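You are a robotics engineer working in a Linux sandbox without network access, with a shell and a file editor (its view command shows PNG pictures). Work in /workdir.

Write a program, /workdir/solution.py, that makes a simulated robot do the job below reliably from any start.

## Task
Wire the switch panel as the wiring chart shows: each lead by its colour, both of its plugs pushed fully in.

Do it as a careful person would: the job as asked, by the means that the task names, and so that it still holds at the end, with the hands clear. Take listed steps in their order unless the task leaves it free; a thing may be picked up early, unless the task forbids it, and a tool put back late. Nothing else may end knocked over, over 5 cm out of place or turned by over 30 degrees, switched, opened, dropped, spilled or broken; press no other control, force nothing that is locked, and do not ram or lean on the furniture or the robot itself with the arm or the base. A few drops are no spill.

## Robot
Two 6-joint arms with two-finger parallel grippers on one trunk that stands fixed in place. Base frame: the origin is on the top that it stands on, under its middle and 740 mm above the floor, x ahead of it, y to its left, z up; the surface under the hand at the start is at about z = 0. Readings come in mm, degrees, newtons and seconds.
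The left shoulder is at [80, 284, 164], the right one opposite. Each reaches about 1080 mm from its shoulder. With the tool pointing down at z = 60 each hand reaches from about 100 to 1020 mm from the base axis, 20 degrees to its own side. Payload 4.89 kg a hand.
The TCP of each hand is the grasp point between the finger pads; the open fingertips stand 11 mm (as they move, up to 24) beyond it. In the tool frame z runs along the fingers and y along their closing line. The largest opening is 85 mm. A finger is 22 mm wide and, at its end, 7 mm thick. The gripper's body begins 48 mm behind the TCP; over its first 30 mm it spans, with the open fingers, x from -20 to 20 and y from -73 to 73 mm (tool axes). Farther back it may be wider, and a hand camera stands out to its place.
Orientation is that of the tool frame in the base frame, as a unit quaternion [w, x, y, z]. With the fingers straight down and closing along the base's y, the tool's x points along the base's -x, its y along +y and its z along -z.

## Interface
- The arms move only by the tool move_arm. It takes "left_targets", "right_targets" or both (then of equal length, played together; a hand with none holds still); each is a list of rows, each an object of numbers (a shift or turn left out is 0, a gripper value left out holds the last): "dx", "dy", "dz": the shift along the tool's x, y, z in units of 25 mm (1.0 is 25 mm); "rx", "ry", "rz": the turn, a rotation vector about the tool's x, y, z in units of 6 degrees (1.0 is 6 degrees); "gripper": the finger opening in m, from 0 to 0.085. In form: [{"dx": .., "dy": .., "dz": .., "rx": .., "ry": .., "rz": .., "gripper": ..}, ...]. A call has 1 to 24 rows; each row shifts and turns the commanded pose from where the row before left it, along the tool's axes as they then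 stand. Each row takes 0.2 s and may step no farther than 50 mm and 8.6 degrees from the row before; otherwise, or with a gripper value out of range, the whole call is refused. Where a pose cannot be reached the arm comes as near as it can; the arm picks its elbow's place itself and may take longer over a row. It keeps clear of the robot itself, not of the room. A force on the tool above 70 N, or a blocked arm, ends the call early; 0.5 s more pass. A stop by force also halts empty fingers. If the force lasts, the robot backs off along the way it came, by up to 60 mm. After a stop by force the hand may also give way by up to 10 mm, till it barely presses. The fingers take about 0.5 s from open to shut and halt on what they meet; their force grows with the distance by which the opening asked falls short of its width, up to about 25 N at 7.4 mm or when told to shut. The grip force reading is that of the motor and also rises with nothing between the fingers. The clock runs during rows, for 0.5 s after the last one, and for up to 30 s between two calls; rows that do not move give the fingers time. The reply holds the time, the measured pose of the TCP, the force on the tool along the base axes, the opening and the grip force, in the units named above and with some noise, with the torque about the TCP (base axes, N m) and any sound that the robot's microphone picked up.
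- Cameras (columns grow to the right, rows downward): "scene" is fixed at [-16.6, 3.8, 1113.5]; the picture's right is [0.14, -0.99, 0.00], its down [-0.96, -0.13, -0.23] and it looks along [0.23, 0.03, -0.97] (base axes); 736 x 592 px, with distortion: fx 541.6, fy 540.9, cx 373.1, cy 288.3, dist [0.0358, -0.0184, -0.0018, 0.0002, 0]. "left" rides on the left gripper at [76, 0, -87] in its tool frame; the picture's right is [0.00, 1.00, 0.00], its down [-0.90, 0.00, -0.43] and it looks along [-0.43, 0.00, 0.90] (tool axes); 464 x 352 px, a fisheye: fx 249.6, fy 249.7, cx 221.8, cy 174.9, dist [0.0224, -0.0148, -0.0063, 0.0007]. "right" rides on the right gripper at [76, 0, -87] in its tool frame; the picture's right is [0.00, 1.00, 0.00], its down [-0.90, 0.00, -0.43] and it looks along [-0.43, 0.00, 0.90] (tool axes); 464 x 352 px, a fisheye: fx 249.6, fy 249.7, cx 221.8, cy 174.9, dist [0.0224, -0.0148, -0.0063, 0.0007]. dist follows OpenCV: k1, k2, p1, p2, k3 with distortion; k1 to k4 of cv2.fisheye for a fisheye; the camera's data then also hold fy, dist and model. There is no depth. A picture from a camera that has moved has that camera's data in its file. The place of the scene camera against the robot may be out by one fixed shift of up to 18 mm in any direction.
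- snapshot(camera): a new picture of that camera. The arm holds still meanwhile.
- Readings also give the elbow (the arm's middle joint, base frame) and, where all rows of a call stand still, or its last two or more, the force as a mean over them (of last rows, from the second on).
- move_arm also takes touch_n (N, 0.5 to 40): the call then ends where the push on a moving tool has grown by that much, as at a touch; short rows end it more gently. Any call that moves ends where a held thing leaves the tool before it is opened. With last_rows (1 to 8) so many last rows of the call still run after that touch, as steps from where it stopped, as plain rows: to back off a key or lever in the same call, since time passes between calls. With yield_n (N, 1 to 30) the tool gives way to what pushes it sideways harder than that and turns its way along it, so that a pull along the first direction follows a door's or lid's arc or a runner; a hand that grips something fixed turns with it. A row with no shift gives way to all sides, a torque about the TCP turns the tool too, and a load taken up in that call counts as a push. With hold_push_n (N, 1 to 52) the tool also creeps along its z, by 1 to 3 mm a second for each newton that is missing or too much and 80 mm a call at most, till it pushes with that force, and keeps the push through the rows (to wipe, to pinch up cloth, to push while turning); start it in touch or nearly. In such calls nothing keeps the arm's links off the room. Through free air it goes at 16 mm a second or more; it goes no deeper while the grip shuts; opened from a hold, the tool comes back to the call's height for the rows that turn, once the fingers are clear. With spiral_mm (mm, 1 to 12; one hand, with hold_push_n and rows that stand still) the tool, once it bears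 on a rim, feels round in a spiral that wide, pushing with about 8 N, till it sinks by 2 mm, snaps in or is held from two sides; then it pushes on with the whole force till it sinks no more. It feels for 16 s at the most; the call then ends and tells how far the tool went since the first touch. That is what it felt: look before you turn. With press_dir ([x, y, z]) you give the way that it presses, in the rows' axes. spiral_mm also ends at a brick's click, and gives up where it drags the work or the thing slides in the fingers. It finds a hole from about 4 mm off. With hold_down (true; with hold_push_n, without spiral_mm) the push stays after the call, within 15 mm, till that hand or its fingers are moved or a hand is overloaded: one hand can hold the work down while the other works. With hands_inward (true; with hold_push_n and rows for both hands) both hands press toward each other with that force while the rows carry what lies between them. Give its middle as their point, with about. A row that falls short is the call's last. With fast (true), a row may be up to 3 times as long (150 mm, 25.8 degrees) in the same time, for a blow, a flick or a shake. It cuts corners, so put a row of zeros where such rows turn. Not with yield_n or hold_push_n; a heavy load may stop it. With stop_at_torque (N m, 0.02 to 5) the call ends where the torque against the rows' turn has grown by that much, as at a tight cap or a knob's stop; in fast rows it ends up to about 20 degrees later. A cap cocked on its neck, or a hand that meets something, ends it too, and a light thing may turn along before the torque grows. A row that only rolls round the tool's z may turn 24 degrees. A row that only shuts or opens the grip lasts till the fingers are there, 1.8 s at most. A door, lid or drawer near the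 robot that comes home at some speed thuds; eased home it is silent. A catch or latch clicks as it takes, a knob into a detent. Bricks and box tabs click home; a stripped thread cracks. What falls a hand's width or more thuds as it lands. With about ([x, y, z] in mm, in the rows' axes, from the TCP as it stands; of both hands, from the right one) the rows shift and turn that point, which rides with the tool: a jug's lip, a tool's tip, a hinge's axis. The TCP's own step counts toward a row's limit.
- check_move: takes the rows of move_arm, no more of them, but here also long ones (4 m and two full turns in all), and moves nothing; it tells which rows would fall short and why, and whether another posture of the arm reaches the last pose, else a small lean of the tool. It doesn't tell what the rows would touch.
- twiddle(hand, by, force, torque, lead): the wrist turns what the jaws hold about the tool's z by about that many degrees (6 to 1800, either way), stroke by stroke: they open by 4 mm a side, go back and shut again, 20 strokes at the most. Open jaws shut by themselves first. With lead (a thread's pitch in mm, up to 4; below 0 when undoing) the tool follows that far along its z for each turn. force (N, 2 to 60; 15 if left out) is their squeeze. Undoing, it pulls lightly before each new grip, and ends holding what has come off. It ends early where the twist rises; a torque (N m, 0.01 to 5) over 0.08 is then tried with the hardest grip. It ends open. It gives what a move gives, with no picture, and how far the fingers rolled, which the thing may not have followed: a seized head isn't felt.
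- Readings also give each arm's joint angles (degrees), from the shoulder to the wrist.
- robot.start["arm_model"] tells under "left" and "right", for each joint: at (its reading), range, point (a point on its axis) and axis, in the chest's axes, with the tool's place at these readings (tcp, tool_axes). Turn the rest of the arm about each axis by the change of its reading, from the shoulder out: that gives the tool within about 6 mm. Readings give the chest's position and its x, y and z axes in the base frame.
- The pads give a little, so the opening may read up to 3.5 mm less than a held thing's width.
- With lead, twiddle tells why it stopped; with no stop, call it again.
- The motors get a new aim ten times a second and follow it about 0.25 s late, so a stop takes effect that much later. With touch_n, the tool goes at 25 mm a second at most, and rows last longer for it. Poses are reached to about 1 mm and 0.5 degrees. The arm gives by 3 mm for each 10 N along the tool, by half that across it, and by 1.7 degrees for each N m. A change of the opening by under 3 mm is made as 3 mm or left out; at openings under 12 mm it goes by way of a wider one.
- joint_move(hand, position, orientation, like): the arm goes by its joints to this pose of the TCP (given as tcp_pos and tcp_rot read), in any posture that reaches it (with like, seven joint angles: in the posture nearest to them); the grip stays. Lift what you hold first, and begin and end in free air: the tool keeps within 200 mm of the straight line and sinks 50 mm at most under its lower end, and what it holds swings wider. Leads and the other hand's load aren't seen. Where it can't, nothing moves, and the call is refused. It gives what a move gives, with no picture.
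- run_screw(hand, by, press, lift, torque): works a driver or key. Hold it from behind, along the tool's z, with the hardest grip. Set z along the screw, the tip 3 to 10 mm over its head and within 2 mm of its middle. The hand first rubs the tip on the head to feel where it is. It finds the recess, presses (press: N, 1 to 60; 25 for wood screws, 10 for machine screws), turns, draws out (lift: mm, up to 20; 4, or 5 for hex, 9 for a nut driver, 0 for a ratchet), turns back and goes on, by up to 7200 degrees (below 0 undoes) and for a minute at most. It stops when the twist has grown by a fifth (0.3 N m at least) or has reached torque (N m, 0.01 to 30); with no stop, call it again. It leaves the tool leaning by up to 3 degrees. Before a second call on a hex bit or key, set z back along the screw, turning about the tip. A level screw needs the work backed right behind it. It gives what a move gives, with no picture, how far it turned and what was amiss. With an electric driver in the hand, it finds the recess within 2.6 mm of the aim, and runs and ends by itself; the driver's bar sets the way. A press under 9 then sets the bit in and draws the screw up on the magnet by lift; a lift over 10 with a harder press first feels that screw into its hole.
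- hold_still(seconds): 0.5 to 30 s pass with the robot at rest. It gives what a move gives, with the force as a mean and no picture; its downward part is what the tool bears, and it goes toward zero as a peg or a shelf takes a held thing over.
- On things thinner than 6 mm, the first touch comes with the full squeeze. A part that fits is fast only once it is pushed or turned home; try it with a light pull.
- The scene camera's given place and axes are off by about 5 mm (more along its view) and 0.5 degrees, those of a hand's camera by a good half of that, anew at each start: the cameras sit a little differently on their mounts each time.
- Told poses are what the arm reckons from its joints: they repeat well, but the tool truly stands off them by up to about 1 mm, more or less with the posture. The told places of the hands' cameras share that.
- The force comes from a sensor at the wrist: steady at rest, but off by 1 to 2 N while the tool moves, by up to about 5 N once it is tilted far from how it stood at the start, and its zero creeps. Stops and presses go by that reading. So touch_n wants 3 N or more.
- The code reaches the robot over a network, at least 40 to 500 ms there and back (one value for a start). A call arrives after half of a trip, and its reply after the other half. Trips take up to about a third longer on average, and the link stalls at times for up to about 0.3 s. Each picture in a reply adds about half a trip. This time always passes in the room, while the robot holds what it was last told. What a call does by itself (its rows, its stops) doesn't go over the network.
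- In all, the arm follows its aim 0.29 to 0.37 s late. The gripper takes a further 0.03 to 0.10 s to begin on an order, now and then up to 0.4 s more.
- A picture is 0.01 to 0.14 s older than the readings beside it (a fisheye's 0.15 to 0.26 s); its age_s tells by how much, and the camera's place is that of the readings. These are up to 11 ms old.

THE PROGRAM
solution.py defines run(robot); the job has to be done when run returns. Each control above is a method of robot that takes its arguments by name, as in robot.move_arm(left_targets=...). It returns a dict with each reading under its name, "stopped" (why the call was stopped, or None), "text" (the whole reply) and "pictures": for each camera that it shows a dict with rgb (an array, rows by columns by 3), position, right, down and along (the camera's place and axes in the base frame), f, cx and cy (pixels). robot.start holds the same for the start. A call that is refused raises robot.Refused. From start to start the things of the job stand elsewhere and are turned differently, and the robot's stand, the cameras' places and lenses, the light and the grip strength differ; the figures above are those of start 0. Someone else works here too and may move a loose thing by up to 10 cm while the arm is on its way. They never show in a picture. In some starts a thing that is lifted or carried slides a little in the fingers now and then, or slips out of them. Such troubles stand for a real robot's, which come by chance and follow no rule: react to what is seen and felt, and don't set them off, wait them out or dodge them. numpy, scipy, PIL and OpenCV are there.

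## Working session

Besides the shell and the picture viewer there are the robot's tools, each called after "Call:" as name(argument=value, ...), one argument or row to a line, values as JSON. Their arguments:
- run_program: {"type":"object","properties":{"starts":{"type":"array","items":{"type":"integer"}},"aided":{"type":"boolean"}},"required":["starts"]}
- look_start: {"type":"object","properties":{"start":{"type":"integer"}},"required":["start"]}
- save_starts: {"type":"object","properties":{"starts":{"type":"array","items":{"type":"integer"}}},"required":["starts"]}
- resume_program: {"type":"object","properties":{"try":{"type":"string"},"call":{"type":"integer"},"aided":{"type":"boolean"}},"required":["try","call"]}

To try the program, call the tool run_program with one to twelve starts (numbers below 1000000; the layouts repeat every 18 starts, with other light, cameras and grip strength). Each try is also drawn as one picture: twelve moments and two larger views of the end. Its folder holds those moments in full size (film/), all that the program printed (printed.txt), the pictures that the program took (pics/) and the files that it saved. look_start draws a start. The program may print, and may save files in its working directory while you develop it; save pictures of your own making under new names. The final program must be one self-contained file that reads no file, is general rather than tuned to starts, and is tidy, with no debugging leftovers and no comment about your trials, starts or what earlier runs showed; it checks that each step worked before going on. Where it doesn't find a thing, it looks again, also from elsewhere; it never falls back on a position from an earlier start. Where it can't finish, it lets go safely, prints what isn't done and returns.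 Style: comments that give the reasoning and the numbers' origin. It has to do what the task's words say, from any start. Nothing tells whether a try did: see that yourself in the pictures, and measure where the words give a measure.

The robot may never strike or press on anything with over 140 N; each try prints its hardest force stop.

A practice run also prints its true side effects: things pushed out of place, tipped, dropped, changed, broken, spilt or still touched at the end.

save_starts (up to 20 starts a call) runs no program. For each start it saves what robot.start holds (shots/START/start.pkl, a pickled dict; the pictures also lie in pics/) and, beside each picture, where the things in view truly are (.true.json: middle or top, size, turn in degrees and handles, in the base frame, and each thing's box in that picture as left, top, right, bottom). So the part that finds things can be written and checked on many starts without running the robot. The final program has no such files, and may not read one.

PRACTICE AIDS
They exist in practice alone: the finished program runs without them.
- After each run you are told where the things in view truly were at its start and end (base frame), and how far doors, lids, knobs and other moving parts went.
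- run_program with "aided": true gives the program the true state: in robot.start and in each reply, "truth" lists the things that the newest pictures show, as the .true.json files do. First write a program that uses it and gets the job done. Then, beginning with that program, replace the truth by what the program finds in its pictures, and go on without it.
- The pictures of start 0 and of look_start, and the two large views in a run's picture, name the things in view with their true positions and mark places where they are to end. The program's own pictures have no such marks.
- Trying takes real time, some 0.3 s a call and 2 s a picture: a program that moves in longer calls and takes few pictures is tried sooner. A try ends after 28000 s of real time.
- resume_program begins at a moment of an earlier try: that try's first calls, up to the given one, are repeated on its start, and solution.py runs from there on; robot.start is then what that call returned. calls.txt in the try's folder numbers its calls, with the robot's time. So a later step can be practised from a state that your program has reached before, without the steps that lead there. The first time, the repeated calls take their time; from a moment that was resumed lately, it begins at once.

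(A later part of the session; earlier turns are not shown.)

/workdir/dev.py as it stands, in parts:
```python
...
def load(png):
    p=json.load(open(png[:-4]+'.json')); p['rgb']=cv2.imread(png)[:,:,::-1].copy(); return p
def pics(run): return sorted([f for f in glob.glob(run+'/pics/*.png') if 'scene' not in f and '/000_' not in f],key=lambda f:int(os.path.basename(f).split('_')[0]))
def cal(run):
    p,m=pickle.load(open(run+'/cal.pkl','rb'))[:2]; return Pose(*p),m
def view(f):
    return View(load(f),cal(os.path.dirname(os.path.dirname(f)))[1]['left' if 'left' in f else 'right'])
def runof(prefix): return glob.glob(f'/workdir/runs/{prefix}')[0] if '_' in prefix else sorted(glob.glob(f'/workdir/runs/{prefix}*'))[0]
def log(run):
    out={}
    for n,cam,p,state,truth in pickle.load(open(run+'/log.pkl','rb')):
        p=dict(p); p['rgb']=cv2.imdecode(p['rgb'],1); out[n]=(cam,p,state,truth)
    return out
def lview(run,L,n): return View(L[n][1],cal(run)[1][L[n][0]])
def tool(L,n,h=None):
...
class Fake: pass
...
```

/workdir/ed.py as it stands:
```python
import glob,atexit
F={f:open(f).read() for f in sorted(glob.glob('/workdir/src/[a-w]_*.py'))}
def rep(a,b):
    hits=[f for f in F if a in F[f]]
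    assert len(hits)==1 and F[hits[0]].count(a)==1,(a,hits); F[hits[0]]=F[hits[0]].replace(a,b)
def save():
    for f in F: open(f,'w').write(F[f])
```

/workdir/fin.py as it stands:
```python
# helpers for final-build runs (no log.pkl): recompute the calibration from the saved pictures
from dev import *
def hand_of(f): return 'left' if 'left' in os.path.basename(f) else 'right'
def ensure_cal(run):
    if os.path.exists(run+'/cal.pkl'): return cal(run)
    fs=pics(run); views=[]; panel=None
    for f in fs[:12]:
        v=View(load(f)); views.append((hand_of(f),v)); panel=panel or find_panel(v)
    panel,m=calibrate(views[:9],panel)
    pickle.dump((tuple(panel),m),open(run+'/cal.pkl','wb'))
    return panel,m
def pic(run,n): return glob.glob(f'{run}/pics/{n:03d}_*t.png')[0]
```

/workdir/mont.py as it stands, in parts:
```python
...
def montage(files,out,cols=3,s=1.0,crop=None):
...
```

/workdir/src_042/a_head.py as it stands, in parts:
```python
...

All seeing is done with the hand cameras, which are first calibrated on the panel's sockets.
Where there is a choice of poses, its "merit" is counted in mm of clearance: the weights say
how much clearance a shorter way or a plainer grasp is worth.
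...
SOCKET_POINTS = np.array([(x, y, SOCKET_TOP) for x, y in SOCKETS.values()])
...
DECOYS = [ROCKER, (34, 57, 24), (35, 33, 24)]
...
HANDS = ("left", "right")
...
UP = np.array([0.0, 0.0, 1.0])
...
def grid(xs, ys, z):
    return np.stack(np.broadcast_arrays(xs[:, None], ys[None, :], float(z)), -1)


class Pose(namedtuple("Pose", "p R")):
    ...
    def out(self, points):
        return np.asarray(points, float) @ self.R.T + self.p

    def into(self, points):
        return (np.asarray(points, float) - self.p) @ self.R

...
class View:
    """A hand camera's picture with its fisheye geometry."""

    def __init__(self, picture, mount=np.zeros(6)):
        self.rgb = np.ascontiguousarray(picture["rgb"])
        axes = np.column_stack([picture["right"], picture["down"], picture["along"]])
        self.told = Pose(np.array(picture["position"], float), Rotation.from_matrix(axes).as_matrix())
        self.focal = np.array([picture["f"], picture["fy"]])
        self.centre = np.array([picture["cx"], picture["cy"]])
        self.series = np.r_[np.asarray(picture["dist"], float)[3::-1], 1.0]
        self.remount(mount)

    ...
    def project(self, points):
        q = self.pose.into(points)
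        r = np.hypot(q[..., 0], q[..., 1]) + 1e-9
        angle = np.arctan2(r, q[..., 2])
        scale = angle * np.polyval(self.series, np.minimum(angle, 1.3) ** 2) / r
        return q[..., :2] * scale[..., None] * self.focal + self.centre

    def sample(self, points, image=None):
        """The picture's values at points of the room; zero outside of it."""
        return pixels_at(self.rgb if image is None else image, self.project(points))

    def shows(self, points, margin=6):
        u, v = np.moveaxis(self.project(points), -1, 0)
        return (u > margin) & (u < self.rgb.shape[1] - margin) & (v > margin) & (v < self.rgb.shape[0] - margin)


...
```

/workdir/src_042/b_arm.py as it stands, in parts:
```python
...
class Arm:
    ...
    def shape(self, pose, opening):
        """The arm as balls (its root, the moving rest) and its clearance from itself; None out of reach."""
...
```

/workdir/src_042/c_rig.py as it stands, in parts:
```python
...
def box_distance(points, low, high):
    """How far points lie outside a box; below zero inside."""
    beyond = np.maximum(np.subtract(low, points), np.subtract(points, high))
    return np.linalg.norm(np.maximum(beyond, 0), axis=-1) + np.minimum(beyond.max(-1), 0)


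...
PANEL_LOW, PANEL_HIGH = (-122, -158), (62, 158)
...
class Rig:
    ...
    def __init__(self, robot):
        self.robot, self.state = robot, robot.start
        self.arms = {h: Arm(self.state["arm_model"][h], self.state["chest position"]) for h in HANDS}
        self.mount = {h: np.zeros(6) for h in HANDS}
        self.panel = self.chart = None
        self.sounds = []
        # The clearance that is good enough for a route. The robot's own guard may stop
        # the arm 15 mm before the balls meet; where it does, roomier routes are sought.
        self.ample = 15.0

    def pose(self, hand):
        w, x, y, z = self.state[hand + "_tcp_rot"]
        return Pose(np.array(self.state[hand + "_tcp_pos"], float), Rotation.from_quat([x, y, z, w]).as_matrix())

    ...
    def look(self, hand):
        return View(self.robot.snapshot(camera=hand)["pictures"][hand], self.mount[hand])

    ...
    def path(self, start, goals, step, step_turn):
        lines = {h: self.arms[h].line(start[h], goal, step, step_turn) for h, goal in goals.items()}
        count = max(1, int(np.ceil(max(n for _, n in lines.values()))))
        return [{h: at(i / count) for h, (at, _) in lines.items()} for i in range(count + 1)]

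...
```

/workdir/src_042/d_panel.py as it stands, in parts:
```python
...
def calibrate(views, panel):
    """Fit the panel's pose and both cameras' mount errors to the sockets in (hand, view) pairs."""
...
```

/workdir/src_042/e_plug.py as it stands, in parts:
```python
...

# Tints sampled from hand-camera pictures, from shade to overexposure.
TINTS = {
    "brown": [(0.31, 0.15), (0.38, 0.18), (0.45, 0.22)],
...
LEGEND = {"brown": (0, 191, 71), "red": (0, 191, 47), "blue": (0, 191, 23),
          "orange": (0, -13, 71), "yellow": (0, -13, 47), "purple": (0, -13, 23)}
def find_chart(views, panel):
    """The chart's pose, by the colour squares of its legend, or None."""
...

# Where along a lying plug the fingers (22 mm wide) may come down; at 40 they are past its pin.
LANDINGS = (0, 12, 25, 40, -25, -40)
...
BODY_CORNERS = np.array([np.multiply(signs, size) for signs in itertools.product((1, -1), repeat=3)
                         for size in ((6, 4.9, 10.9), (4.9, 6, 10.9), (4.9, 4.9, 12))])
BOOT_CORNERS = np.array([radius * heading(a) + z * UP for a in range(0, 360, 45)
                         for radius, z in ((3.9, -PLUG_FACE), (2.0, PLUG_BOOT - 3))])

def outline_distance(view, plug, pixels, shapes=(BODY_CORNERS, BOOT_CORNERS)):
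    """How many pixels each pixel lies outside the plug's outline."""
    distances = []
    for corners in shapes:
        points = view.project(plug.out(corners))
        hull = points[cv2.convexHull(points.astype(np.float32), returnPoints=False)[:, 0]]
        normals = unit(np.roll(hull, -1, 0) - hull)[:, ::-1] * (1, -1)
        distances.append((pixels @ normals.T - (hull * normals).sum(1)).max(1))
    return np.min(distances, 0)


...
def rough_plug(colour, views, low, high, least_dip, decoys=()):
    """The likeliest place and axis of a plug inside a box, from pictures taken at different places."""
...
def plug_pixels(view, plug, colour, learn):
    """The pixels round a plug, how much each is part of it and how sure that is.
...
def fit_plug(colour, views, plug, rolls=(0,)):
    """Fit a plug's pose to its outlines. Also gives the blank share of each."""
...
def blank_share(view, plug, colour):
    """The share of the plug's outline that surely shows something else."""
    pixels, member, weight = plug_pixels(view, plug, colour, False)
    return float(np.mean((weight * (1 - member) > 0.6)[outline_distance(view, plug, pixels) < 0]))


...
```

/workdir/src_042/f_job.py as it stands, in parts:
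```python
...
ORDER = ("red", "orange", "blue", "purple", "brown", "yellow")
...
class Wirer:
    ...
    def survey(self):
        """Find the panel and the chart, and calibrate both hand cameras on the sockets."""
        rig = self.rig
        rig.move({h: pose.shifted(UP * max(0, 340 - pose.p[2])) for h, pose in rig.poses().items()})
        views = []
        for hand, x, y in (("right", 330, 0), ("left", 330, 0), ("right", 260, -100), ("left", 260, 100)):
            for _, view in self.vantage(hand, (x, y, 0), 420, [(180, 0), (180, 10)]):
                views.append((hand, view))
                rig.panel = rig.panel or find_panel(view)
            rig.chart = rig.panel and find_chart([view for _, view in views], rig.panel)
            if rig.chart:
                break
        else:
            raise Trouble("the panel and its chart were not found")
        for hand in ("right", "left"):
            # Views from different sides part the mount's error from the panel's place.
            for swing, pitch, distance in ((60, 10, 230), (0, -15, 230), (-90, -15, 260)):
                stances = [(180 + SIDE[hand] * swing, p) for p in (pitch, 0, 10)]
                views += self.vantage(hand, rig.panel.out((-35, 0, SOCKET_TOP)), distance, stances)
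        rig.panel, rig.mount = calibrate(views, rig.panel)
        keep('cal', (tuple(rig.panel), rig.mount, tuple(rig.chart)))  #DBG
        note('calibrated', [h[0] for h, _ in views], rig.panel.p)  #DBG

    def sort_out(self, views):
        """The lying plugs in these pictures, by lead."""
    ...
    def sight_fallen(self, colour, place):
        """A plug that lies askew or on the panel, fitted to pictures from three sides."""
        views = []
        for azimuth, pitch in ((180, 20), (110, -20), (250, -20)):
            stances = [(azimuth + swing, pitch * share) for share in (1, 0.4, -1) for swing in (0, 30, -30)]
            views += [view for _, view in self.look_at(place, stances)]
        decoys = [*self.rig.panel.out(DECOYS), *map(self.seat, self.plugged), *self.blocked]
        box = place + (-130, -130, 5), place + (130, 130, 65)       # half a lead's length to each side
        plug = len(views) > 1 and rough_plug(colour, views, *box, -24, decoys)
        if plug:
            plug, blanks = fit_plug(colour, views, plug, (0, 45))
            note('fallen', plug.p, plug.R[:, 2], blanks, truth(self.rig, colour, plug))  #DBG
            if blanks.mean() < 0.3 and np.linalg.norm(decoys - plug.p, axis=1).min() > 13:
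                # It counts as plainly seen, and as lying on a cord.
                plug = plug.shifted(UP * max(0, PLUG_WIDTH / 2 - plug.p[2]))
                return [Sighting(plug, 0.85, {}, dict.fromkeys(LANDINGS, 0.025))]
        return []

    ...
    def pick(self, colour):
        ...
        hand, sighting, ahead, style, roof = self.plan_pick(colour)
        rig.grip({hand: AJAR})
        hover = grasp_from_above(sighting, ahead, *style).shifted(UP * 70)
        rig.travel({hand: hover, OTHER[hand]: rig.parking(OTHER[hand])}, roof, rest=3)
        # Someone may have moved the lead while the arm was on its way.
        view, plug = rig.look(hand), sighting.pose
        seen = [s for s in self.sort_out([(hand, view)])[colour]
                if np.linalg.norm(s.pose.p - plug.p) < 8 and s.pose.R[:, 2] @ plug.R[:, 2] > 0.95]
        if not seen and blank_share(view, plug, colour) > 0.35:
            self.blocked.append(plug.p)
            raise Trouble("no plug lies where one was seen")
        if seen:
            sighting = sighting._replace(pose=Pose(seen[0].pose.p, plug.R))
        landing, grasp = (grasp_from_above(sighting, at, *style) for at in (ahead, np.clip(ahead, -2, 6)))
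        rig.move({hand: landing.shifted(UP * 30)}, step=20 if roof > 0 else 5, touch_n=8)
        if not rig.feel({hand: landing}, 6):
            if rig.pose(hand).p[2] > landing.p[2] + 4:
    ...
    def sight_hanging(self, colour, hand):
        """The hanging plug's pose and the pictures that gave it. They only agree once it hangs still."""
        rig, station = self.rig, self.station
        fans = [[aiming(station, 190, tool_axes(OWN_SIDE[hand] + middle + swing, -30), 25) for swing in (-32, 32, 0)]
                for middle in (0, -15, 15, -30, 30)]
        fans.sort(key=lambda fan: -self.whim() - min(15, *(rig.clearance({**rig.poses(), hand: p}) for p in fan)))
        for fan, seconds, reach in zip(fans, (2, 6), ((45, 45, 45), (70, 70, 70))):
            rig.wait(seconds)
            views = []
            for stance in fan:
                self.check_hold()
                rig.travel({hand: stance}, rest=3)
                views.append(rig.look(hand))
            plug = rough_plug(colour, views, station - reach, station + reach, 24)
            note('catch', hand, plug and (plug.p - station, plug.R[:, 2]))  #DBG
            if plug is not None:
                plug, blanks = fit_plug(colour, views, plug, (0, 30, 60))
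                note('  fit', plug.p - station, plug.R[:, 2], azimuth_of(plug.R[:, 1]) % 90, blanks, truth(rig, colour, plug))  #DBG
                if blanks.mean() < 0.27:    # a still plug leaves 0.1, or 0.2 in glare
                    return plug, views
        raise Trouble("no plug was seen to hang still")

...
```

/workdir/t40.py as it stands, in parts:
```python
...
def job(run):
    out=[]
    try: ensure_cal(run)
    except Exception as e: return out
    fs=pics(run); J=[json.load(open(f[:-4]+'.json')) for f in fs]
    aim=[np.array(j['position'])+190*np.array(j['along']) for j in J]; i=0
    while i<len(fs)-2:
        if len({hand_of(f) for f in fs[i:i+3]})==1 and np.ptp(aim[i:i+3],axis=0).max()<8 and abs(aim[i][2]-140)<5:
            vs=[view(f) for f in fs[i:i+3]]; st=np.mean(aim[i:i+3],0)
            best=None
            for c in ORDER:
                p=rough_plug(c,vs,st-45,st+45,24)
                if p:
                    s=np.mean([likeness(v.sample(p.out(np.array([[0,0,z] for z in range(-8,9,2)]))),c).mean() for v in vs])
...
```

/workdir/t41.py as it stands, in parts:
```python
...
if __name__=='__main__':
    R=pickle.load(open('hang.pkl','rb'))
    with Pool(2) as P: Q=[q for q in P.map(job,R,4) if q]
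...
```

View /workdir/v/a.png

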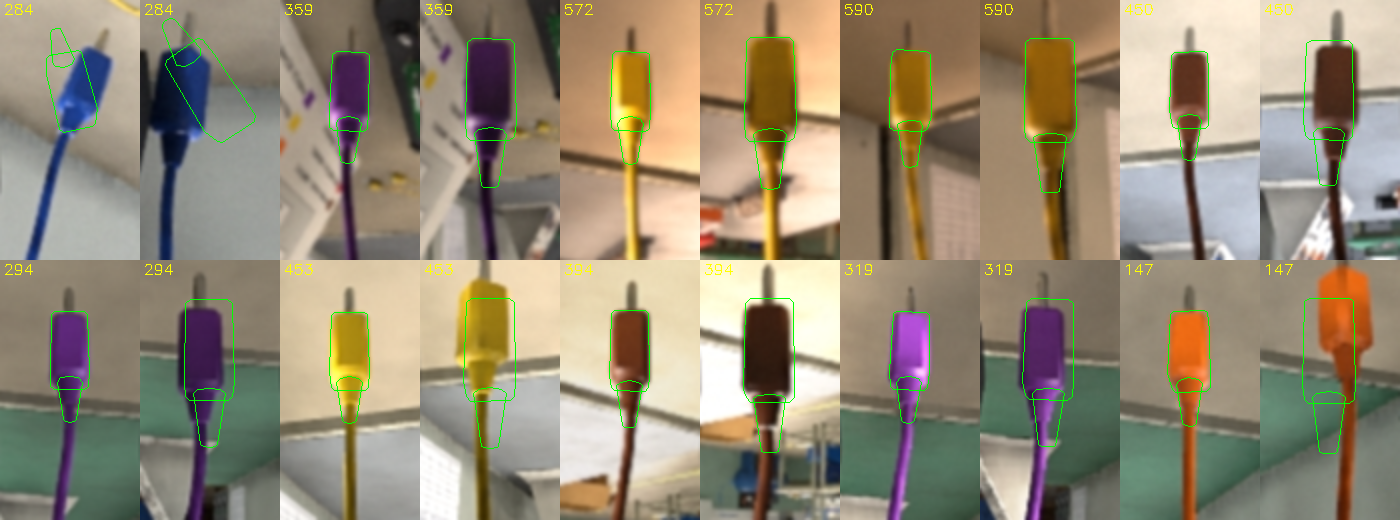

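```bash
cd /workdir; cat > t42.py <<'EOF'
from fin import *
from multiprocessing import Pool
cv2.setNumThreads(1)
def job(run):
    try: panel,m=ensure_cal(run)
    except Exception: return []
    fs=pics(run)[:7]
    if len(fs)<7: return []
    vs=[(hand_of(f),view(f)) for f in fs]; chart=find_chart([vs[0][1]],panel); out=[]
    if chart is None: return []
    paper=chart.out(grid(np.arange(10.,295,6),np.arange(-200.,201,6),0)[...,::-1])
    bench=panel.out(grid(np.arange(-200.,120,6),np.arange(-260.,261,6),0)); off=box_distance(panel.into(bench)[...,:2],PANEL_LOW,PANEL_HIGH)>25
    for h in HANDS:
        r=[]
        for pts,ok in ((paper,True),(bench,off)):
            c=np.vstack([v.sample(pts)[v.shows(pts)&ok] for hh,v in vs if hh==h]); n=len(c); c=c[(c.max(1)<245)&(c.min(1)>50)]
            r+=[*np.median(np.log(c[:,[0,2]]/c[:,1:2]),0),len(c),n]
        out.append((run,h,r))
    return out
if __name__=='__main__':
    runs=sorted(sum([glob.glob(f'runs/{n:03d}_*') for n in (16,23,31,32,37,42)],[]))
    with Pool(2) as P: R=sum(P.map(job,runs,1),[])
    pickle.dump(R,open('cast.pkl','wb'))
    A=np.array([r[2] for r in R]); print(len(A)); print(np.percentile(A,(0,5,25,50,75,95,100),axis=0)); print('paper-bench',np.percentile(A[:,:2]-A[:,4:6],(0,5,50,95,100),axis=0))
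    for r in sorted(R,key=lambda r:r[2][0]-r[2][1])[:4]+sorted(R,key=lambda r:r[2][0]-r[2][1])[-5:]: print(r[0],r[1],np.array(r[2]))
EOF
time OMP_NUM_THREADS=1 OPENBLAS_NUM_THREADS=1 python3 t42.py
```

```text
70
[[  -0.04   -0.21 1299.   3690.      0.01   -0.32  627.   4602.  ]
 [  -0.01   -0.16 2500.5  4277.4     0.05   -0.27 3112.1  4637.25]
 [   0.02   -0.11 3161.   4809.25    0.08   -0.21 4331.5  4719.75]
 [   0.05   -0.09 3493.5  5975.      0.11   -0.19 4518.5  5472.5 ]
 [   0.07   -0.06 4852.5  7140.75    0.13   -0.16 6340.25 6986.75]
 [   0.1    -0.03 5503.25 7840.25    0.17   -0.12 6801.8  7057.2 ]
 [   0.19   -0.01 5885.   7922.      0.26   -0.11 6841.   7064.  ]]
paper-bench [[-0.08  0.08]
 [-0.07  0.09]
 [-0.06  0.1 ]
 [-0.05  0.12]
 [-0.04  0.14]]
runs/042_start326246 right [  -0.04   -0.04 5671.   7883.      0.01   -0.14 6741.   6976.  ]
runs/032_start45 right [  -0.01   -0.01 5118.   7185.      0.04   -0.12 6740.   7038.  ]
runs/042_start876569 left [  -0.01   -0.01 3344.   4696.      0.05   -0.12 4519.   4753.  ]
runs/032_start53 left [  -0.02   -0.02 3359.   4583.      0.03   -0.13 4497.   4635.  ]
runs/023_start15 right [   0.09   -0.16 5054.   7272.      0.16   -0.27 5844.   6170.  ]
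runs/016_start15 right [   0.09   -0.16 5057.   7292.      0.16   -0.27 5836.   6159.  ]
runs/032_start42 right [   0.14   -0.12 3920.   7832.      0.2    -0.22 6766.   7053.  ]
runs/037_start270049 right [   0.16   -0.13 3997.   7131.      0.21   -0.24 4487.   7064.  ]
runs/042_start290699 right [   0.19   -0.21 4217.   6533.      0.26   -0.32 3788.   6954.  ]
real	0m10.355s
user	0m18.800s
sys	0m0.772s
```

```bash
cd /workdir; python3 - <<'EOF'
from ed import *
rep('''    def __init__(self, picture, mount=np.zeros(6)):
        self.rgb = np.ascontiguousarray(picture["rgb"])
''','''    def __init__(self, picture, mount, gains):
        self.rgb = np.minimum(picture["rgb"] * gains, 255).astype(np.float32)
''')
rep('''        self.mount = {h: np.zeros(6) for h in HANDS}
''','''        self.mount = {h: np.zeros(6) for h in HANDS}
        self.gains = {h: np.ones(3) for h in HANDS}
''')
rep('''["pictures"][hand], self.mount[hand])''','''["pictures"][hand], self.mount[hand], self.gains[hand])''')
rep('''# Where along a lying plug the fingers''','''def white_balance(views, chart):
    """The gains that take a camera's colour cast out. None is below 1, so that glare stays white."""
    places = chart.out(grid(np.arange(10.0, 295, 6), np.arange(-200.0, 201, 6), 0)[..., ::-1])
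    paper = np.vstack([view.sample(places)[view.shows(places)] for view in views])
    paper = paper[(paper.min(1) > 50) & (paper.max(1) < 245)]      # neither print nor burnt out
    gains = PAPER / np.median(paper / paper[:, 1:2], 0) if len(paper) > 100 else np.ones(3)
    return gains / gains.min()


# Where along a lying plug the fingers''')
rep('''# Tints sampled from hand-camera pictures, from shade to overexposure.
''','''# The red, green and blue of the chart's paper as an average camera shows it.
PAPER = np.array([1.05, 1.0, 0.91])
# The leads' tints in such a camera's pictures, from shade to overexposure.
''')
rep('''        rig.panel, rig.mount = calibrate(views, rig.panel)
''','''        rig.panel, rig.mount = calibrate(views, rig.panel)
        rig.gains = {hand: white_balance([view for h, view in views if h == hand], rig.chart) for hand in HANDS}
''')
rep('''    """The share of the plug's outline that surely shows something else."""
    pixels, member, weight = plug_pixels(view, plug, colour, False)
    return float(np.mean((weight * (1 - member) > 0.6)[outline_distance(view, plug, pixels) < 0]))''','''    """The share of the plug's outline that surely shows something else, but for a rim that blur may grey."""
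    pixels, member, weight = plug_pixels(view, plug, colour, False)
    return float(np.mean((weight * (1 - member) > 0.6)[outline_distance(view, plug, pixels) < -BLUR]))''')
rep('''

def outline_distance(''','''BLUR = 2.0      # how many pixels deep a soft lens mixes the background into an outline


def outline_distance(''')
rep('''All seeing is done with the hand cameras, which are first calibrated on the panel's sockets.
''','''All seeing is done with the hand cameras, which are first calibrated: their mounts on the panel's
sockets, their colours on the chart's paper.
''')
save()
EOF
grep -n -B3 -A3 'BLUR = ' src/*.py
python3 - <<'EOF'
s=open('/workdir/dev.py').read()
s=s.replace('''def view(f):
    return View(load(f),cal(os.path.dirname(os.path.dirname(f)))[1]['left' if 'left' in f else 'right'])''','''View.__init__.__defaults__=(np.zeros(6),np.ones(3))
_G={}
def gains(run):
    if run not in _G:
        panel,m=cal(run); vs=[(h,View(load(f),m[h])) for f in pics(run)[:7] for h in ['left' if 'left' in f else 'right']]
        chart=find_chart([v for _,v in vs[:1]],panel) or find_chart([v for _,v in vs],panel)
        _G[run]={h:white_balance([v for k,v in vs if k==h],chart) for h in HANDS}; _G[run]['chart']=chart
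    return _G[run]
def view(f):
    run=os.path.dirname(os.path.dirname(f)); h='left' if 'left' in f else 'right'
    return View(load(f),cal(run)[1][h],np.ones(3) if os.environ.get('RAW') else gains(run)[h])''')
s=s.replace("return View(L[n][1],cal(run)[1][L[n][0]])","return View(L[n][1],cal(run)[1][L[n][0]],gains(run)[L[n][0]])")
open('/workdir/dev.py','w').write(s)
EOF
cat > t43.py <<'EOF'
# refit all recorded catches with the present sources
from fin import *
from multiprocessing import Pool
cv2.setNumThreads(1)
def job(x):
    fs=pics(x['run']); i=fs.index(x['fs'][0]); vs=[view(f) for f in fs[i:i+3]]; c=x['c']
    st=np.mean([v.told.out(np.array([0,0,190.])) for v in vs],0)
    p=rough_plug(c,vs,st-45,st+45,24)
    if p is None: return dict(run=x['run'],n=x['n'],c=c,b=9,close=[])
    r=p; p,b=fit_plug(c,vs,p,(0,30,60)); out=dict(run=x['run'],n=x['n'],c=c,p=tuple(p),b=b.mean(),close=[],dip=np.degrees(np.arcsin(-p.R[2,2])),moved=np.degrees(np.arccos(min(1,p.R[:,2]@r.R[:,2]))))
    for k in range(len(x['close'])):
        vs.append(view(fs[i+3+k])); p,b=fit_plug(c,vs,p); out['close'].append(b[-1]-np.median(b))
    return out
if __name__=='__main__':
    R=pickle.load(open('hang.pkl','rb'))
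    with Pool(2) as P: Q=P.map(job,R,13)
    pickle.dump(Q,open('hang2.pkl','wb'))
    for c in ORDER: print(c,np.percentile([q['b'] for q in Q if q['c']==c],(5,50,95,100)))
    for q in sorted(Q,key=lambda q:-q['b'])[:8]: print(q['run'][5:],q['n'],q['c'],round(q['b'],2),round(q['dip']),round(q['moved']))
    print('dips')
    for q in sorted(Q,key=lambda q:q['dip'])[:6]: print(q['run'][5:],q['n'],q['c'],round(q['b'],2),round(q['dip']),round(q['moved']))
    print('close')
    for q in sorted(Q,key=lambda q:-max(q['close'],default=0))[:26]: print(q['run'][5:],q['n'],q['c'],np.array(q['close']))
EOF
time OMP_NUM_THREADS=1 OPENBLAS_NUM_THREADS=1 python3 t43.py
```

```text
src/e_plug.py-155-                         for size in ((6, 4.9, 10.9), (4.9, 6, 10.9), (4.9, 4.9, 12))])
src/e_plug.py-156-BOOT_CORNERS = np.array([radius * heading(a) + z * UP for a in range(0, 360, 45)
src/e_plug.py-157-                         for radius, z in ((3.9, -PLUG_FACE), (2.0, PLUG_BOOT - 3))])
src/e_plug.py:158:BLUR = 2.0      # how many pixels deep a soft lens mixes the background into an outline
src/e_plug.py-159-
src/e_plug.py-160-
src/e_plug.py-161-def outline_distance(view, plug, pixels, shapes=(BODY_CORNERS, BOOT_CORNERS)):
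red [0.   0.   0.03 0.07]
orange [0.   0.   0.02 0.05]
blue [0.   0.   0.03 0.12]
purple [0. 0. 0. 0.]
brown [0.   0.   0.02 0.04]
yellow [0. 0. 0. 0.]
037_start800003 284_right.png blue 0.12 -6 35
032_start47 410_left.png blue 0.12 87 7
032_start47 326_right.png red 0.07 57 3
032_start47 515_left.png orange 0.05 85 6
042_start290699 964_right.png blue 0.04 54 8
032_start47 493_right.png brown 0.04 85 8
032_start47 215_left.png red 0.04 56 2
032_start47 304_left.png red 0.04 55 10
dips
037_start800003 284_right.png blue 0.12 -6 35
032_start47 173_right.png red 0.04 52 7
042_start290699 879_right.png blue 0.02 53 20
042_start290699 956_right.png blue 0.02 53 10
042_start290699 964_right.png blue 0.04 54 8
032_start38 398_left.png purple 0.0 54 7
close
037_start800003 077_right.png red [0. 1.]
042_start133139 078_right.png red [0. 1.]
042_start290699 230_right.png blue [0.98 0.98]
042_start290699 377_right.png blue [0.98 0.97]
037_start5601 415_left.png brown [0.42 0.97]
032_start47 233_left.png red [-0.    0.87]
032_start42 147_left.png orange [0.   0.53]
042_start290699 767_right.png blue [-0.    0.34]
032_start47 215_left.png red [-0.01  0.34]
037_start558135 453_right.png yellow [0.   0.25]
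042_start31304 294_left.png purple [0.   0.24]
037_start800003 284_right.png blue [0.23 0.17]
032_start47 173_right.png red [0.04 0.18]
037_start800003 450_right.png brown [0.   0.18]
032_start38 319_left.png purple [0.   0.17]
032_start38 420_right.png purple [0.   0.13]
037_start5601 376_right.png brown [-0.    0.12]
037_start5601 394_right.png brown [-0.01  0.11]
032_start38 359_right.png purple [0.   0.07]
032_start38 232_right.png blue [0.01 0.06]
032_start51 076_right.png red [0.   0.04]
037_start162246 077_right.png red [-0.    0.04]
042_start166399 376_right.png brown [0.01 0.03]
037_start13996 334_right.png brown [0.   0.03]
042_start166399 226_right.png blue [0.01 0.03]
042_start909105 079_right.png red [0.   0.03]
real	3m57.140s
user	7m34.630s
sys	0m10.169s
```

```bash
cd /workdir; python3 - <<'EOF'
from fin import *
ims=[]
for run,n in (('runs/037_start800003',284),('runs/032_start47',410)):
    fs=pics(run); i=fs.index(pic(run,n)); vs=[view(f) for f in fs[i:i+3]]
    st=np.mean([v.told.out(np.array([0,0,190.])) for v in vs],0)
    r=rough_plug('blue',vs,st-45,st+45,24); p,b=fit_plug('blue',vs,r,(0,30,60)); print(st,r.p,p.p,b)
    for v in vs:
        u=v.project(p.p).round().astype(int); S=2.5
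        c=cv2.resize(cv2.getRectSubPix(v.rgb.astype(np.uint8),(91,121),(float(u[0]),float(u[1])))[:,:,::-1],None,fx=S,fy=S)
        for q,col in ((r,(0,0,255)),(p,(0,255,0))):
          for C in (BODY_CORNERS,BOOT_CORNERS):
            h=((v.project(q.out(C))-(u-(45,60))+0.5)*S).astype(np.int32); cv2.polylines(c,[cv2.convexHull(h)],True,col,1)
        ims.append(c)
montage(ims,'v/a.png',6,1.0)
EOF
```

```text
[400.03 326.14 139.93] [405.03 323.64 144.93] [400.69 316.13 147.91] [0.09 0.21 0.06]
[399.53 324.44 140.94] [397.03 329.44 140.94] [397.25 325.37 141.49] [0.28 0.02 0.06]
```

View /workdir/v/a.png

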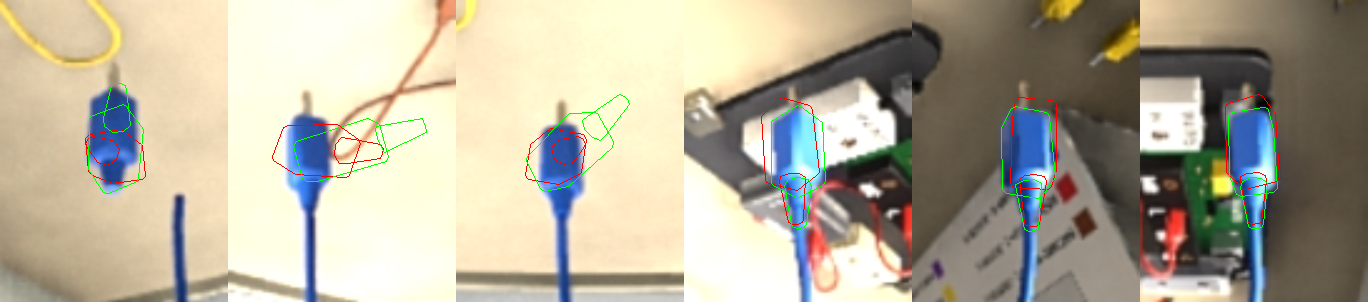

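```bash
cd /workdir; python3 - <<'EOF'
from ed import *
rep('''                if blanks.mean() < 0.27:    # a still plug leaves 0.1, or 0.2 in glare
''','''                # A still plug leaves up to 0.12 blank in glare, one that swings by 10 mm 0.3. The looks from close
                # by test the pose again, so a retry may ask for less. Its pin hangs within 45 degrees of straight down.
                if blanks.mean() < 0.2 + 0.04 * self.failures and plug.R[2, 2] < -0.5:
''')
rep("blank_share(view, plug, colour) > 0.35","blank_share(view, plug, colour) > 0.3")
save()
EOF
grep -H 'fallen' runs/*/printed.txt | cut -c1-170 | tail -40; grep -n 'note(' src/f_job.py | cut -c1-150 | head -40
```

```text
runs/028_start26/printed.txt:#482 fallen [274.5 -100.5 36.4] [0.76 0.64 0.04] [0.00 0.02 0.02] TRUE d=[0.7 1.8 1.5] tilt 90 yaw 131.0
runs/028_start26/printed.txt:#542 fallen [355.5 -253.8 4.4] [-0.18 0.98 -0.08] [0.02 0.06 0.03] TRUE d=[-1.3 3.8 1.7] tilt 90 yaw -166.0
runs/028_start26/printed.txt:#557 fallen [376.2 25.5 23.8] [0.24 0.31 -0.92] [0.31 0.11 0.30] TRUE d=[-22.5 -274.8 -16.9] tilt 90 yaw -166.0
runs/028_start26/printed.txt:#564 fallen [374.9 27.6 28.8] [-0.00 -0.94 0.34] [0.03 0.16 0.03] TRUE d=[-20.9 -275.7 -23.1] tilt 90 yaw -166.0
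runs/032_start47/printed.txt:#224 fallen [415.7 -214.4 10.9] [0.83 -0.39 -0.39] [0.01 0.03 0.03] 
runs/032_start47/printed.txt:#239 fallen [231.3 116.5 22.9] [-0.06 0.98 -0.21] [0.47 0.46 0.46] 
113:        note('calibrated', [h[0] for h, _ in views], rig.panel.p)  #DBG
147:        note('search', [c[:3] + ''.join(' %.2f/%.2f/%.2f' % (s.score, s.misfits[c], s.crowding[0]) for s in v) for c, v in found.items()])  #DBG
160:            note('fallen', plug.p, plug.R[:, 2], blanks, truth(self.rig, colour, plug))  #DBG
243:                note('pick', colour, [(o[0], o[1], o[2].pose.p, *o[3:]) for o in [max(options, key=lambda o: o[0])]], [(s.score, s.crowding[0]) fo
274:        note('  width', rig.width(hand))  #DBG
310:        note('station', max(options, key=lambda option: option[0])[:2])  #DBG
341:            note('catch', hand, plug and (plug.p - station, plug.R[:, 2]))  #DBG
344:                note('  fit', plug.p - station, plug.R[:, 2], azimuth_of(plug.R[:, 1]) % 90, blanks, truth(rig, colour, plug))  #DBG
381:            note('  fit', plug.p - self.station, plug.R[:, 2], azimuth_of(plug.R[:, 1]) % 90, blanks, truth(rig, colour, plug))  #DBG
390:            note('  width', rig.width(hand), plug.seen_from(rig.pose(hand)).p, truth(rig, colour, plug))  #DBG
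419:        note('hand_over', [rig.route_clearance(r, PLUG_ROOF) for r in routes])  #DBG
506:                note('carry', _, list(sockets.values()), [azimuth_of(g.R[:, 0]) for g in seated.values()], out, room)  #DBG
528:        note('    straighten', angle, rig.clearance({**rig.poses(), hand: turned}, 0))  #DBG
546:            note('    press', rig.pose(hand).p - self.aim, rig.force(hand) - idle, rig.sounds)  #DBG
561:        note('    start', rig.pose(hand).p - seated.p, rig.force(hand) - idle)  #DBG
565:            note('    spiral', rig.pose(hand).p - seated.p, rig.force(hand) - idle)  #DBG
576:            note('plug_in', hand, socket, azimuth_of(seated.R[:, 0]), truth(rig, colour, rig.pose(hand).then(self.held[hand])))  #DBG
579:            note('  in', home, truth(rig, colour, Pose(self.seat(socket), np.diag([1, -1, -1]))))  #DBG
700:        note('inspect', list(lifts.values()))  #DBG
715:        note('regrip', socket, rig.width(hand))  #DBG
```

```bash
cd /workdir; cat > t44.py <<'EOF'
# sight_fallen on every recorded triple, for every colour: old and new blank shares, and crops
from fin import *
import dev
ims=[]
for run in ['runs/028_start26','runs/032_start47','runs/042_start290699','runs/037_start13996','runs/037_start23224','runs/037_start1027','runs/037_start162246','runs/042_start133139']:
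    panel,_=ensure_cal(run); fs=pics(run); J=[json.load(open(f[:-4]+'.json')) for f in fs]
    aim=[np.array(j['position'])+280*(np.cos(np.radians(13.4))*np.array(j['along'])-np.sin(np.radians(13.4))*np.array(j['down'])) for j in J]; i=0
    while i<len(fs)-2:
        if np.ptp(aim[i:i+3],axis=0).max()<8 and abs(aim[i][2])<4 and not (i+3<len(fs) and np.ptp(aim[i:i+4],axis=0).max()<8):
            vs=[view(f) for f in fs[i:i+3]]; place=np.mean(aim[i:i+3],0)*(1,1,0)
            for c in ORDER:
                dec=list(panel.out(DECOYS))+list(panel.out(SOCKET_POINTS+12*UP))
                p=rough_plug(c,vs,place+(-130,-130,5),place+(130,130,65),-24,dec)
                if p:
                    try: p,b=fit_plug(c,vs,p,(0,45))
                    except Trouble: continue
                    dev.BLUR=0; old=np.mean([blank_share(v,p,c) for v in vs]); dev.BLUR=2
                    col=[]
                    for v in vs[:2]:
                        u=v.project(p.p).round().astype(int); S=1.7
                        im=cv2.resize(cv2.getRectSubPix(v.rgb.astype(np.uint8),(61,61),(float(u[0]),float(u[1])))[:,:,::-1],None,fx=S,fy=S)
                        for C in (BODY_CORNERS,BOOT_CORNERS):
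                            h=((v.project(p.out(C))-(u-(30,30))+0.5)*S).astype(np.int32); cv2.polylines(im,[cv2.convexHull(h)],True,(0,255,0),1)
                        col.append(im)
                    im=np.vstack([np.zeros((16,col[0].shape[1],3),np.uint8)]+col); cv2.putText(im,'%s %.2f %.2f'%(c[:3],old,b.mean()),(1,12),0,.4,(0,255,255),1); ims.append((b.mean(),im))
            i+=3
        else: i+=1
print(len(ims)); ims=[im for b,im in sorted(ims,key=lambda t:-t[0])][:39]
montage(ims,'v/a.png',13,1.0)
EOF
time OMP_NUM_THREADS=1 OPENBLAS_NUM_THREADS=1 python3 t44.py
```

```text
50
real	0m43.483s
user	0m41.467s
sys	0m2.120s
```

View /workdir/v/a.png

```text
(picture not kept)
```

```bash
cd /workdir; python3 - <<'EOF'
from ed import *
rep("if blanks.mean() < 0.3 and np.linalg.norm(decoys - plug.p, axis=1).min() > 13:","if blanks.mean() < 0.18 and np.linalg.norm(decoys - plug.p, axis=1).min() > 13:     # a cord leaves 0.3")
rep('''        decoys = [*self.rig.panel.out(DECOYS), *map(self.seat, self.plugged), *self.blocked]
''','''        decoys = [*self.rig.panel.out(DECOYS), *self.rig.chart.out(list(LEGEND.values())),
                  *map(self.seat, self.plugged), *self.blocked]
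''')
save()
EOF
cat > t45.py <<'EOF'
# bench search (first four search pictures) and inspection (last pictures), raw against white-balanced
from fin import *
from multiprocessing import Pool
cv2.setNumThreads(1)
def job(run):
    panel,m=ensure_cal(run); fs=pics(run); out=[]
    for raw in (1,0):
        os.environ['RAW']='1' if raw else ''
        f=Fake(); f.start=pickle.load(open('shots/0/start.pkl','rb')); W=Wirer(f); W.rig.panel=panel; W.rig.chart=gains(run)['chart']
        found=W.sort_out([(0,view(x)) for x in fs[7:11]])
        out.append(found)
    a,b=out; s=''
    for c in ORDER:
        same=len(a[c])==len(b[c]) and all(min(np.linalg.norm(x.pose.p-y.pose.p) for y in b[c])<5 for x in a[c])
        if not same or len(b[c])<2: s+=f' {c}: raw {[(x.pose.p[:2].round(),round(x.score,2)) for x in a[c]]} wb {[(x.pose.p[:2].round(),round(x.score,2)) for x in b[c]]}'
    st=lambda f:(min(max([x.score for x in f[c]],default=0) for c in ORDER),max(x.misfits[c] for c in ORDER for x in f[c]))
    return '%-22s raw %.2f %.2f  wb %.2f %.2f'%(run[5:],*st(a),*st(b))+s
if __name__=='__main__':
    runs=sorted(sum([glob.glob(f'runs/{int(n):03d}_*') for n in sys.argv[1:]],[]))
    with Pool(2) as P: print('\n'.join(P.map(job,runs,1)))
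EOF
time OMP_NUM_THREADS=1 OPENBLAS_NUM_THREADS=1 python3 t45.py 32 37 42
```

```text
032_start36            raw 0.92 0.16  wb 0.91 0.16
032_start38            raw 0.94 0.23  wb 0.94 0.24
032_start41            raw 0.95 0.20  wb 0.95 0.20
032_start42            raw 0.96 0.29  wb 0.96 0.30
032_start43            raw 0.00 0.21  wb 0.00 0.21 orange: raw [] wb [] purple: raw [(array([ 452., -281.]), 0.87)] wb [(array([ 452., -281.]), 0.87)]
032_start45            raw 0.97 0.20  wb 0.97 0.18
032_start47            raw 0.91 0.23  wb 0.90 0.23
032_start50            raw 0.96 0.28  wb 0.96 0.29
032_start51            raw 0.96 0.13  wb 0.96 0.13
032_start53            raw 0.97 0.19  wb 0.97 0.19
037_start1027          raw 0.00 0.21  wb 0.00 0.22 red: raw [] wb [] orange: raw [(array([ 274., -283.]), 0.96), (array([397., 291.]), 0.67)] wb [(array([ 273., -283.]), 0.96), (array([ 230., -296.]), 0.94)]
037_start13996         raw 0.95 0.17  wb 0.95 0.17
037_start162246        raw 0.95 0.28  wb 0.95 0.28
037_start23224         raw 0.93 0.34  wb 0.93 0.26 purple: raw [(array([ 439., -266.]), 0.95)] wb [(array([ 439., -266.]), 0.95)]
037_start270049        raw 0.96 0.14  wb 0.96 0.13
037_start422224        raw 0.91 0.21  wb 0.92 0.22
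037_start558135        raw 0.97 0.25  wb 0.97 0.25
037_start5601          raw 0.95 0.13  wb 0.95 0.12
037_start72386         raw 0.96 0.17  wb 0.96 0.17
037_start800003        raw 0.96 0.30  wb 0.95 0.30
042_start133139        raw 0.96 0.33  wb 0.96 0.33
042_start155556        raw 0.95 0.15  wb 0.95 0.15
042_start166399        raw 0.00 0.42  wb 0.00 0.43 orange: raw [] wb [] purple: raw [(array([ 451., -281.]), 0.87)] wb [(array([ 451., -282.]), 0.87)]
042_start265117        raw 0.96 0.10  wb 0.96 0.10
042_start290699        raw 0.95 0.22  wb 0.95 0.22
042_start31304         raw 0.97 0.22  wb 0.97 0.22
042_start326246        raw 0.96 0.29  wb 0.96 0.30
042_start756100        raw 0.96 0.21  wb 0.96 0.21
042_start876569        raw 0.95 0.15  wb 0.95 0.12
042_start909105        raw 0.96 0.19  wb 0.96 0.19
real	1m38.112s
user	3m5.857s
sys	0m8.191s
```

Call:
save_starts(
  starts=[2000,2001,2002,2003,2004,2005,2006,2007,2008,2009,2010,2011,2012,2013,2014,2015,2016,2017,2018,2019],
)

```text
shots/2000: start.pkl, pics/000_scene.true.json, pics/000_right.true.json, pics/000_left.true.json
shots/2001: start.pkl, pics/000_scene.true.json, pics/000_right.true.json, pics/000_left.true.json
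shots/2002: start.pkl, pics/000_scene.true.json, pics/000_right.true.json, pics/000_left.true.json
shots/2003: start.pkl, pics/000_scene.true.json, pics/000_right.true.json, pics/000_left.true.json
shots/2004: start.pkl, pics/000_scene.true.json, pics/000_right.true.json, pics/000_left.true.json
shots/2005: start.pkl, pics/000_scene.true.json, pics/000_right.true.json, pics/000_left.true.json
shots/2006: start.pkl, pics/000_scene.true.json, pics/000_right.true.json, pics/000_left.true.json
shots/2007: start.pkl, pics/000_scene.true.json, pics/000_right.true.json, pics/000_left.true.json
shots/2008: start.pkl, pics/000_scene.true.json, pics/000_right.true.json, pics/000_left.true.json
shots/2009: start.pkl, pics/000_scene.true.json, pics/000_right.true.json, pics/000_left.true.json
shots/2010: start.pkl, pics/000_scene.true.json, pics/000_right.true.json, pics/000_left.true.json
shots/2011: start.pkl, pics/000_scene.true.json, pics/000_right.true.json, pics/000_left.true.json
shots/2012: start.pkl, pics/000_scene.true.json, pics/000_right.true.json, pics/000_left.true.json
shots/2013: start.pkl, pics/000_scene.true.json, pics/000_right.true.json, pics/000_left.true.json
shots/2014: start.pkl, pics/000_scene.true.json, pics/000_right.true.json, pics/000_left.true.json
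shots/2015: start.pkl, pics/000_scene.true.json, pics/000_right.true.json, pics/000_left.true.json
shots/2016: start.pkl, pics/000_scene.true.json, pics/000_right.true.json, pics/000_left.true.json
shots/2017: start.pkl, pics/000_scene.true.json, pics/000_right.true.json, pics/000_left.true.json
shots/2018: start.pkl, pics/000_scene.true.json, pics/000_right.true.json, pics/000_left.true.json
shots/2019: start.pkl, pics/000_scene.true.json, pics/000_right.true.json, pics/000_left.true.json
```

Call:
save_starts(
  starts=[2020,2021,2022,2023,2024,2025,2026,2027,2028,2029,2030,2031,2032,2033,2034,2035,2036,2037,2038,2039],
)

```text
shots/2020: start.pkl, pics/000_scene.true.json, pics/000_right.true.json, pics/000_left.true.json
shots/2021: start.pkl, pics/000_scene.true.json, pics/000_right.true.json, pics/000_left.true.json
shots/2022: start.pkl, pics/000_scene.true.json, pics/000_right.true.json, pics/000_left.true.json
shots/2023: start.pkl, pics/000_scene.true.json, pics/000_right.true.json, pics/000_left.true.json
shots/2024: start.pkl, pics/000_scene.true.json, pics/000_right.true.json, pics/000_left.true.json
shots/2025: start.pkl, pics/000_scene.true.json, pics/000_right.true.json, pics/000_left.true.json
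shots/2026: start.pkl, pics/000_scene.true.json, pics/000_right.true.json, pics/000_left.true.json
shots/2027: start.pkl, pics/000_scene.true.json, pics/000_right.true.json, pics/000_left.true.json
shots/2028: start.pkl, pics/000_scene.true.json, pics/000_right.true.json, pics/000_left.true.json
shots/2029: start.pkl, pics/000_scene.true.json, pics/000_right.true.json, pics/000_left.true.json
shots/2030: start.pkl, pics/000_scene.true.json, pics/000_right.true.json, pics/000_left.true.json
shots/2031: start.pkl, pics/000_scene.true.json, pics/000_right.true.json, pics/000_left.true.json
shots/2032: start.pkl, pics/000_scene.true.json, pics/000_right.true.json, pics/000_left.true.json
shots/2033: start.pkl, pics/000_scene.true.json, pics/000_right.true.json, pics/000_left.true.json
shots/2034: start.pkl, pics/000_scene.true.json, pics/000_right.true.json, pics/000_left.true.json
shots/2035: start.pkl, pics/000_scene.true.json, pics/000_right.true.json, pics/000_left.true.json
shots/2036: start.pkl, pics/000_scene.true.json, pics/000_right.true.json, pics/000_left.true.json
shots/2037: start.pkl, pics/000_scene.true.json, pics/000_right.true.json, pics/000_left.true.json
shots/2038: start.pkl, pics/000_scene.true.json, pics/000_right.true.json, pics/000_left.true.json
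shots/2039: start.pkl, pics/000_scene.true.json, pics/000_right.true.json, pics/000_left.true.json
```

Call:
save_starts(
  starts=[2040,2041,2042,2043,2044,2045,2046,2047,2048,2049,2050,2051,2052,2053,2054,2055,2056,2057,2058,2059],
)

```text
shots/2040: start.pkl, pics/000_scene.true.json, pics/000_right.true.json, pics/000_left.true.json
shots/2041: start.pkl, pics/000_scene.true.json, pics/000_right.true.json, pics/000_left.true.json
shots/2042: start.pkl, pics/000_scene.true.json, pics/000_right.true.json, pics/000_left.true.json
shots/2043: start.pkl, pics/000_scene.true.json, pics/000_right.true.json, pics/000_left.true.json
shots/2044: start.pkl, pics/000_scene.true.json, pics/000_right.true.json, pics/000_left.true.json
shots/2045: start.pkl, pics/000_scene.true.json, pics/000_right.true.json, pics/000_left.true.json
shots/2046: start.pkl, pics/000_scene.true.json, pics/000_right.true.json, pics/000_left.true.json
shots/2047: start.pkl, pics/000_scene.true.json, pics/000_right.true.json, pics/000_left.true.json
shots/2048: start.pkl, pics/000_scene.true.json, pics/000_right.true.json, pics/000_left.true.json
shots/2049: start.pkl, pics/000_scene.true.json, pics/000_right.true.json, pics/000_left.true.json
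shots/2050: start.pkl, pics/000_scene.true.json, pics/000_right.true.json, pics/000_left.true.json
shots/2051: start.pkl, pics/000_scene.true.json, pics/000_right.true.json, pics/000_left.true.json
shots/2052: start.pkl, pics/000_scene.true.json, pics/000_right.true.json, pics/000_left.true.json
shots/2053: start.pkl, pics/000_scene.true.json, pics/000_right.true.json, pics/000_left.true.json
shots/2054: start.pkl, pics/000_scene.true.json, pics/000_right.true.json, pics/000_left.true.json
shots/2055: start.pkl, pics/000_scene.true.json, pics/000_right.true.json, pics/000_left.true.json
shots/2056: start.pkl, pics/000_scene.true.json, pics/000_right.true.json, pics/000_left.true.json
shots/2057: start.pkl, pics/000_scene.true.json, pics/000_right.true.json, pics/000_left.true.json
shots/2058: start.pkl, pics/000_scene.true.json, pics/000_right.true.json, pics/000_left.true.json
shots/2059: start.pkl, pics/000_scene.true.json, pics/000_right.true.json, pics/000_left.true.json
```

Call:
save_starts(
  starts=[2060,2061,2062,2063,2064,2065,2066,2067,2068,2069,2070,2071,2072,2073,2074,2075,2076,2077,2078,2079],
)

```text
shots/2060: start.pkl, pics/000_scene.true.json, pics/000_right.true.json, pics/000_left.true.json
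shots/2061: start.pkl, pics/000_scene.true.json, pics/000_right.true.json, pics/000_left.true.json
shots/2062: start.pkl, pics/000_scene.true.json, pics/000_right.true.json, pics/000_left.true.json
shots/2063: start.pkl, pics/000_scene.true.json, pics/000_right.true.json, pics/000_left.true.json
shots/2064: start.pkl, pics/000_scene.true.json, pics/000_right.true.json, pics/000_left.true.json
shots/2065: start.pkl, pics/000_scene.true.json, pics/000_right.true.json, pics/000_left.true.json
shots/2066: start.pkl, pics/000_scene.true.json, pics/000_right.true.json, pics/000_left.true.json
shots/2067: start.pkl, pics/000_scene.true.json, pics/000_right.true.json, pics/000_left.true.json
shots/2068: start.pkl, pics/000_scene.true.json, pics/000_right.true.json, pics/000_left.true.json
shots/2069: start.pkl, pics/000_scene.true.json, pics/000_right.true.json, pics/000_left.true.json
shots/2070: start.pkl, pics/000_scene.true.json, pics/000_right.true.json, pics/000_left.true.json
shots/2071: start.pkl, pics/000_scene.true.json, pics/000_right.true.json, pics/000_left.true.json
shots/2072: start.pkl, pics/000_scene.true.json, pics/000_right.true.json, pics/000_left.true.json
shots/2073: start.pkl, pics/000_scene.true.json, pics/000_right.true.json, pics/000_left.true.json
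shots/2074: start.pkl, pics/000_scene.true.json, pics/000_right.true.json, pics/000_left.true.json
shots/2075: start.pkl, pics/000_scene.true.json, pics/000_right.true.json, pics/000_left.true.json
shots/2076: start.pkl, pics/000_scene.true.json, pics/000_right.true.json, pics/000_left.true.json
shots/2077: start.pkl, pics/000_scene.true.json, pics/000_right.true.json, pics/000_left.true.json
shots/2078: start.pkl, pics/000_scene.true.json, pics/000_right.true.json, pics/000_left.true.json
shots/2079: start.pkl, pics/000_scene.true.json, pics/000_right.true.json, pics/000_left.true.json
```

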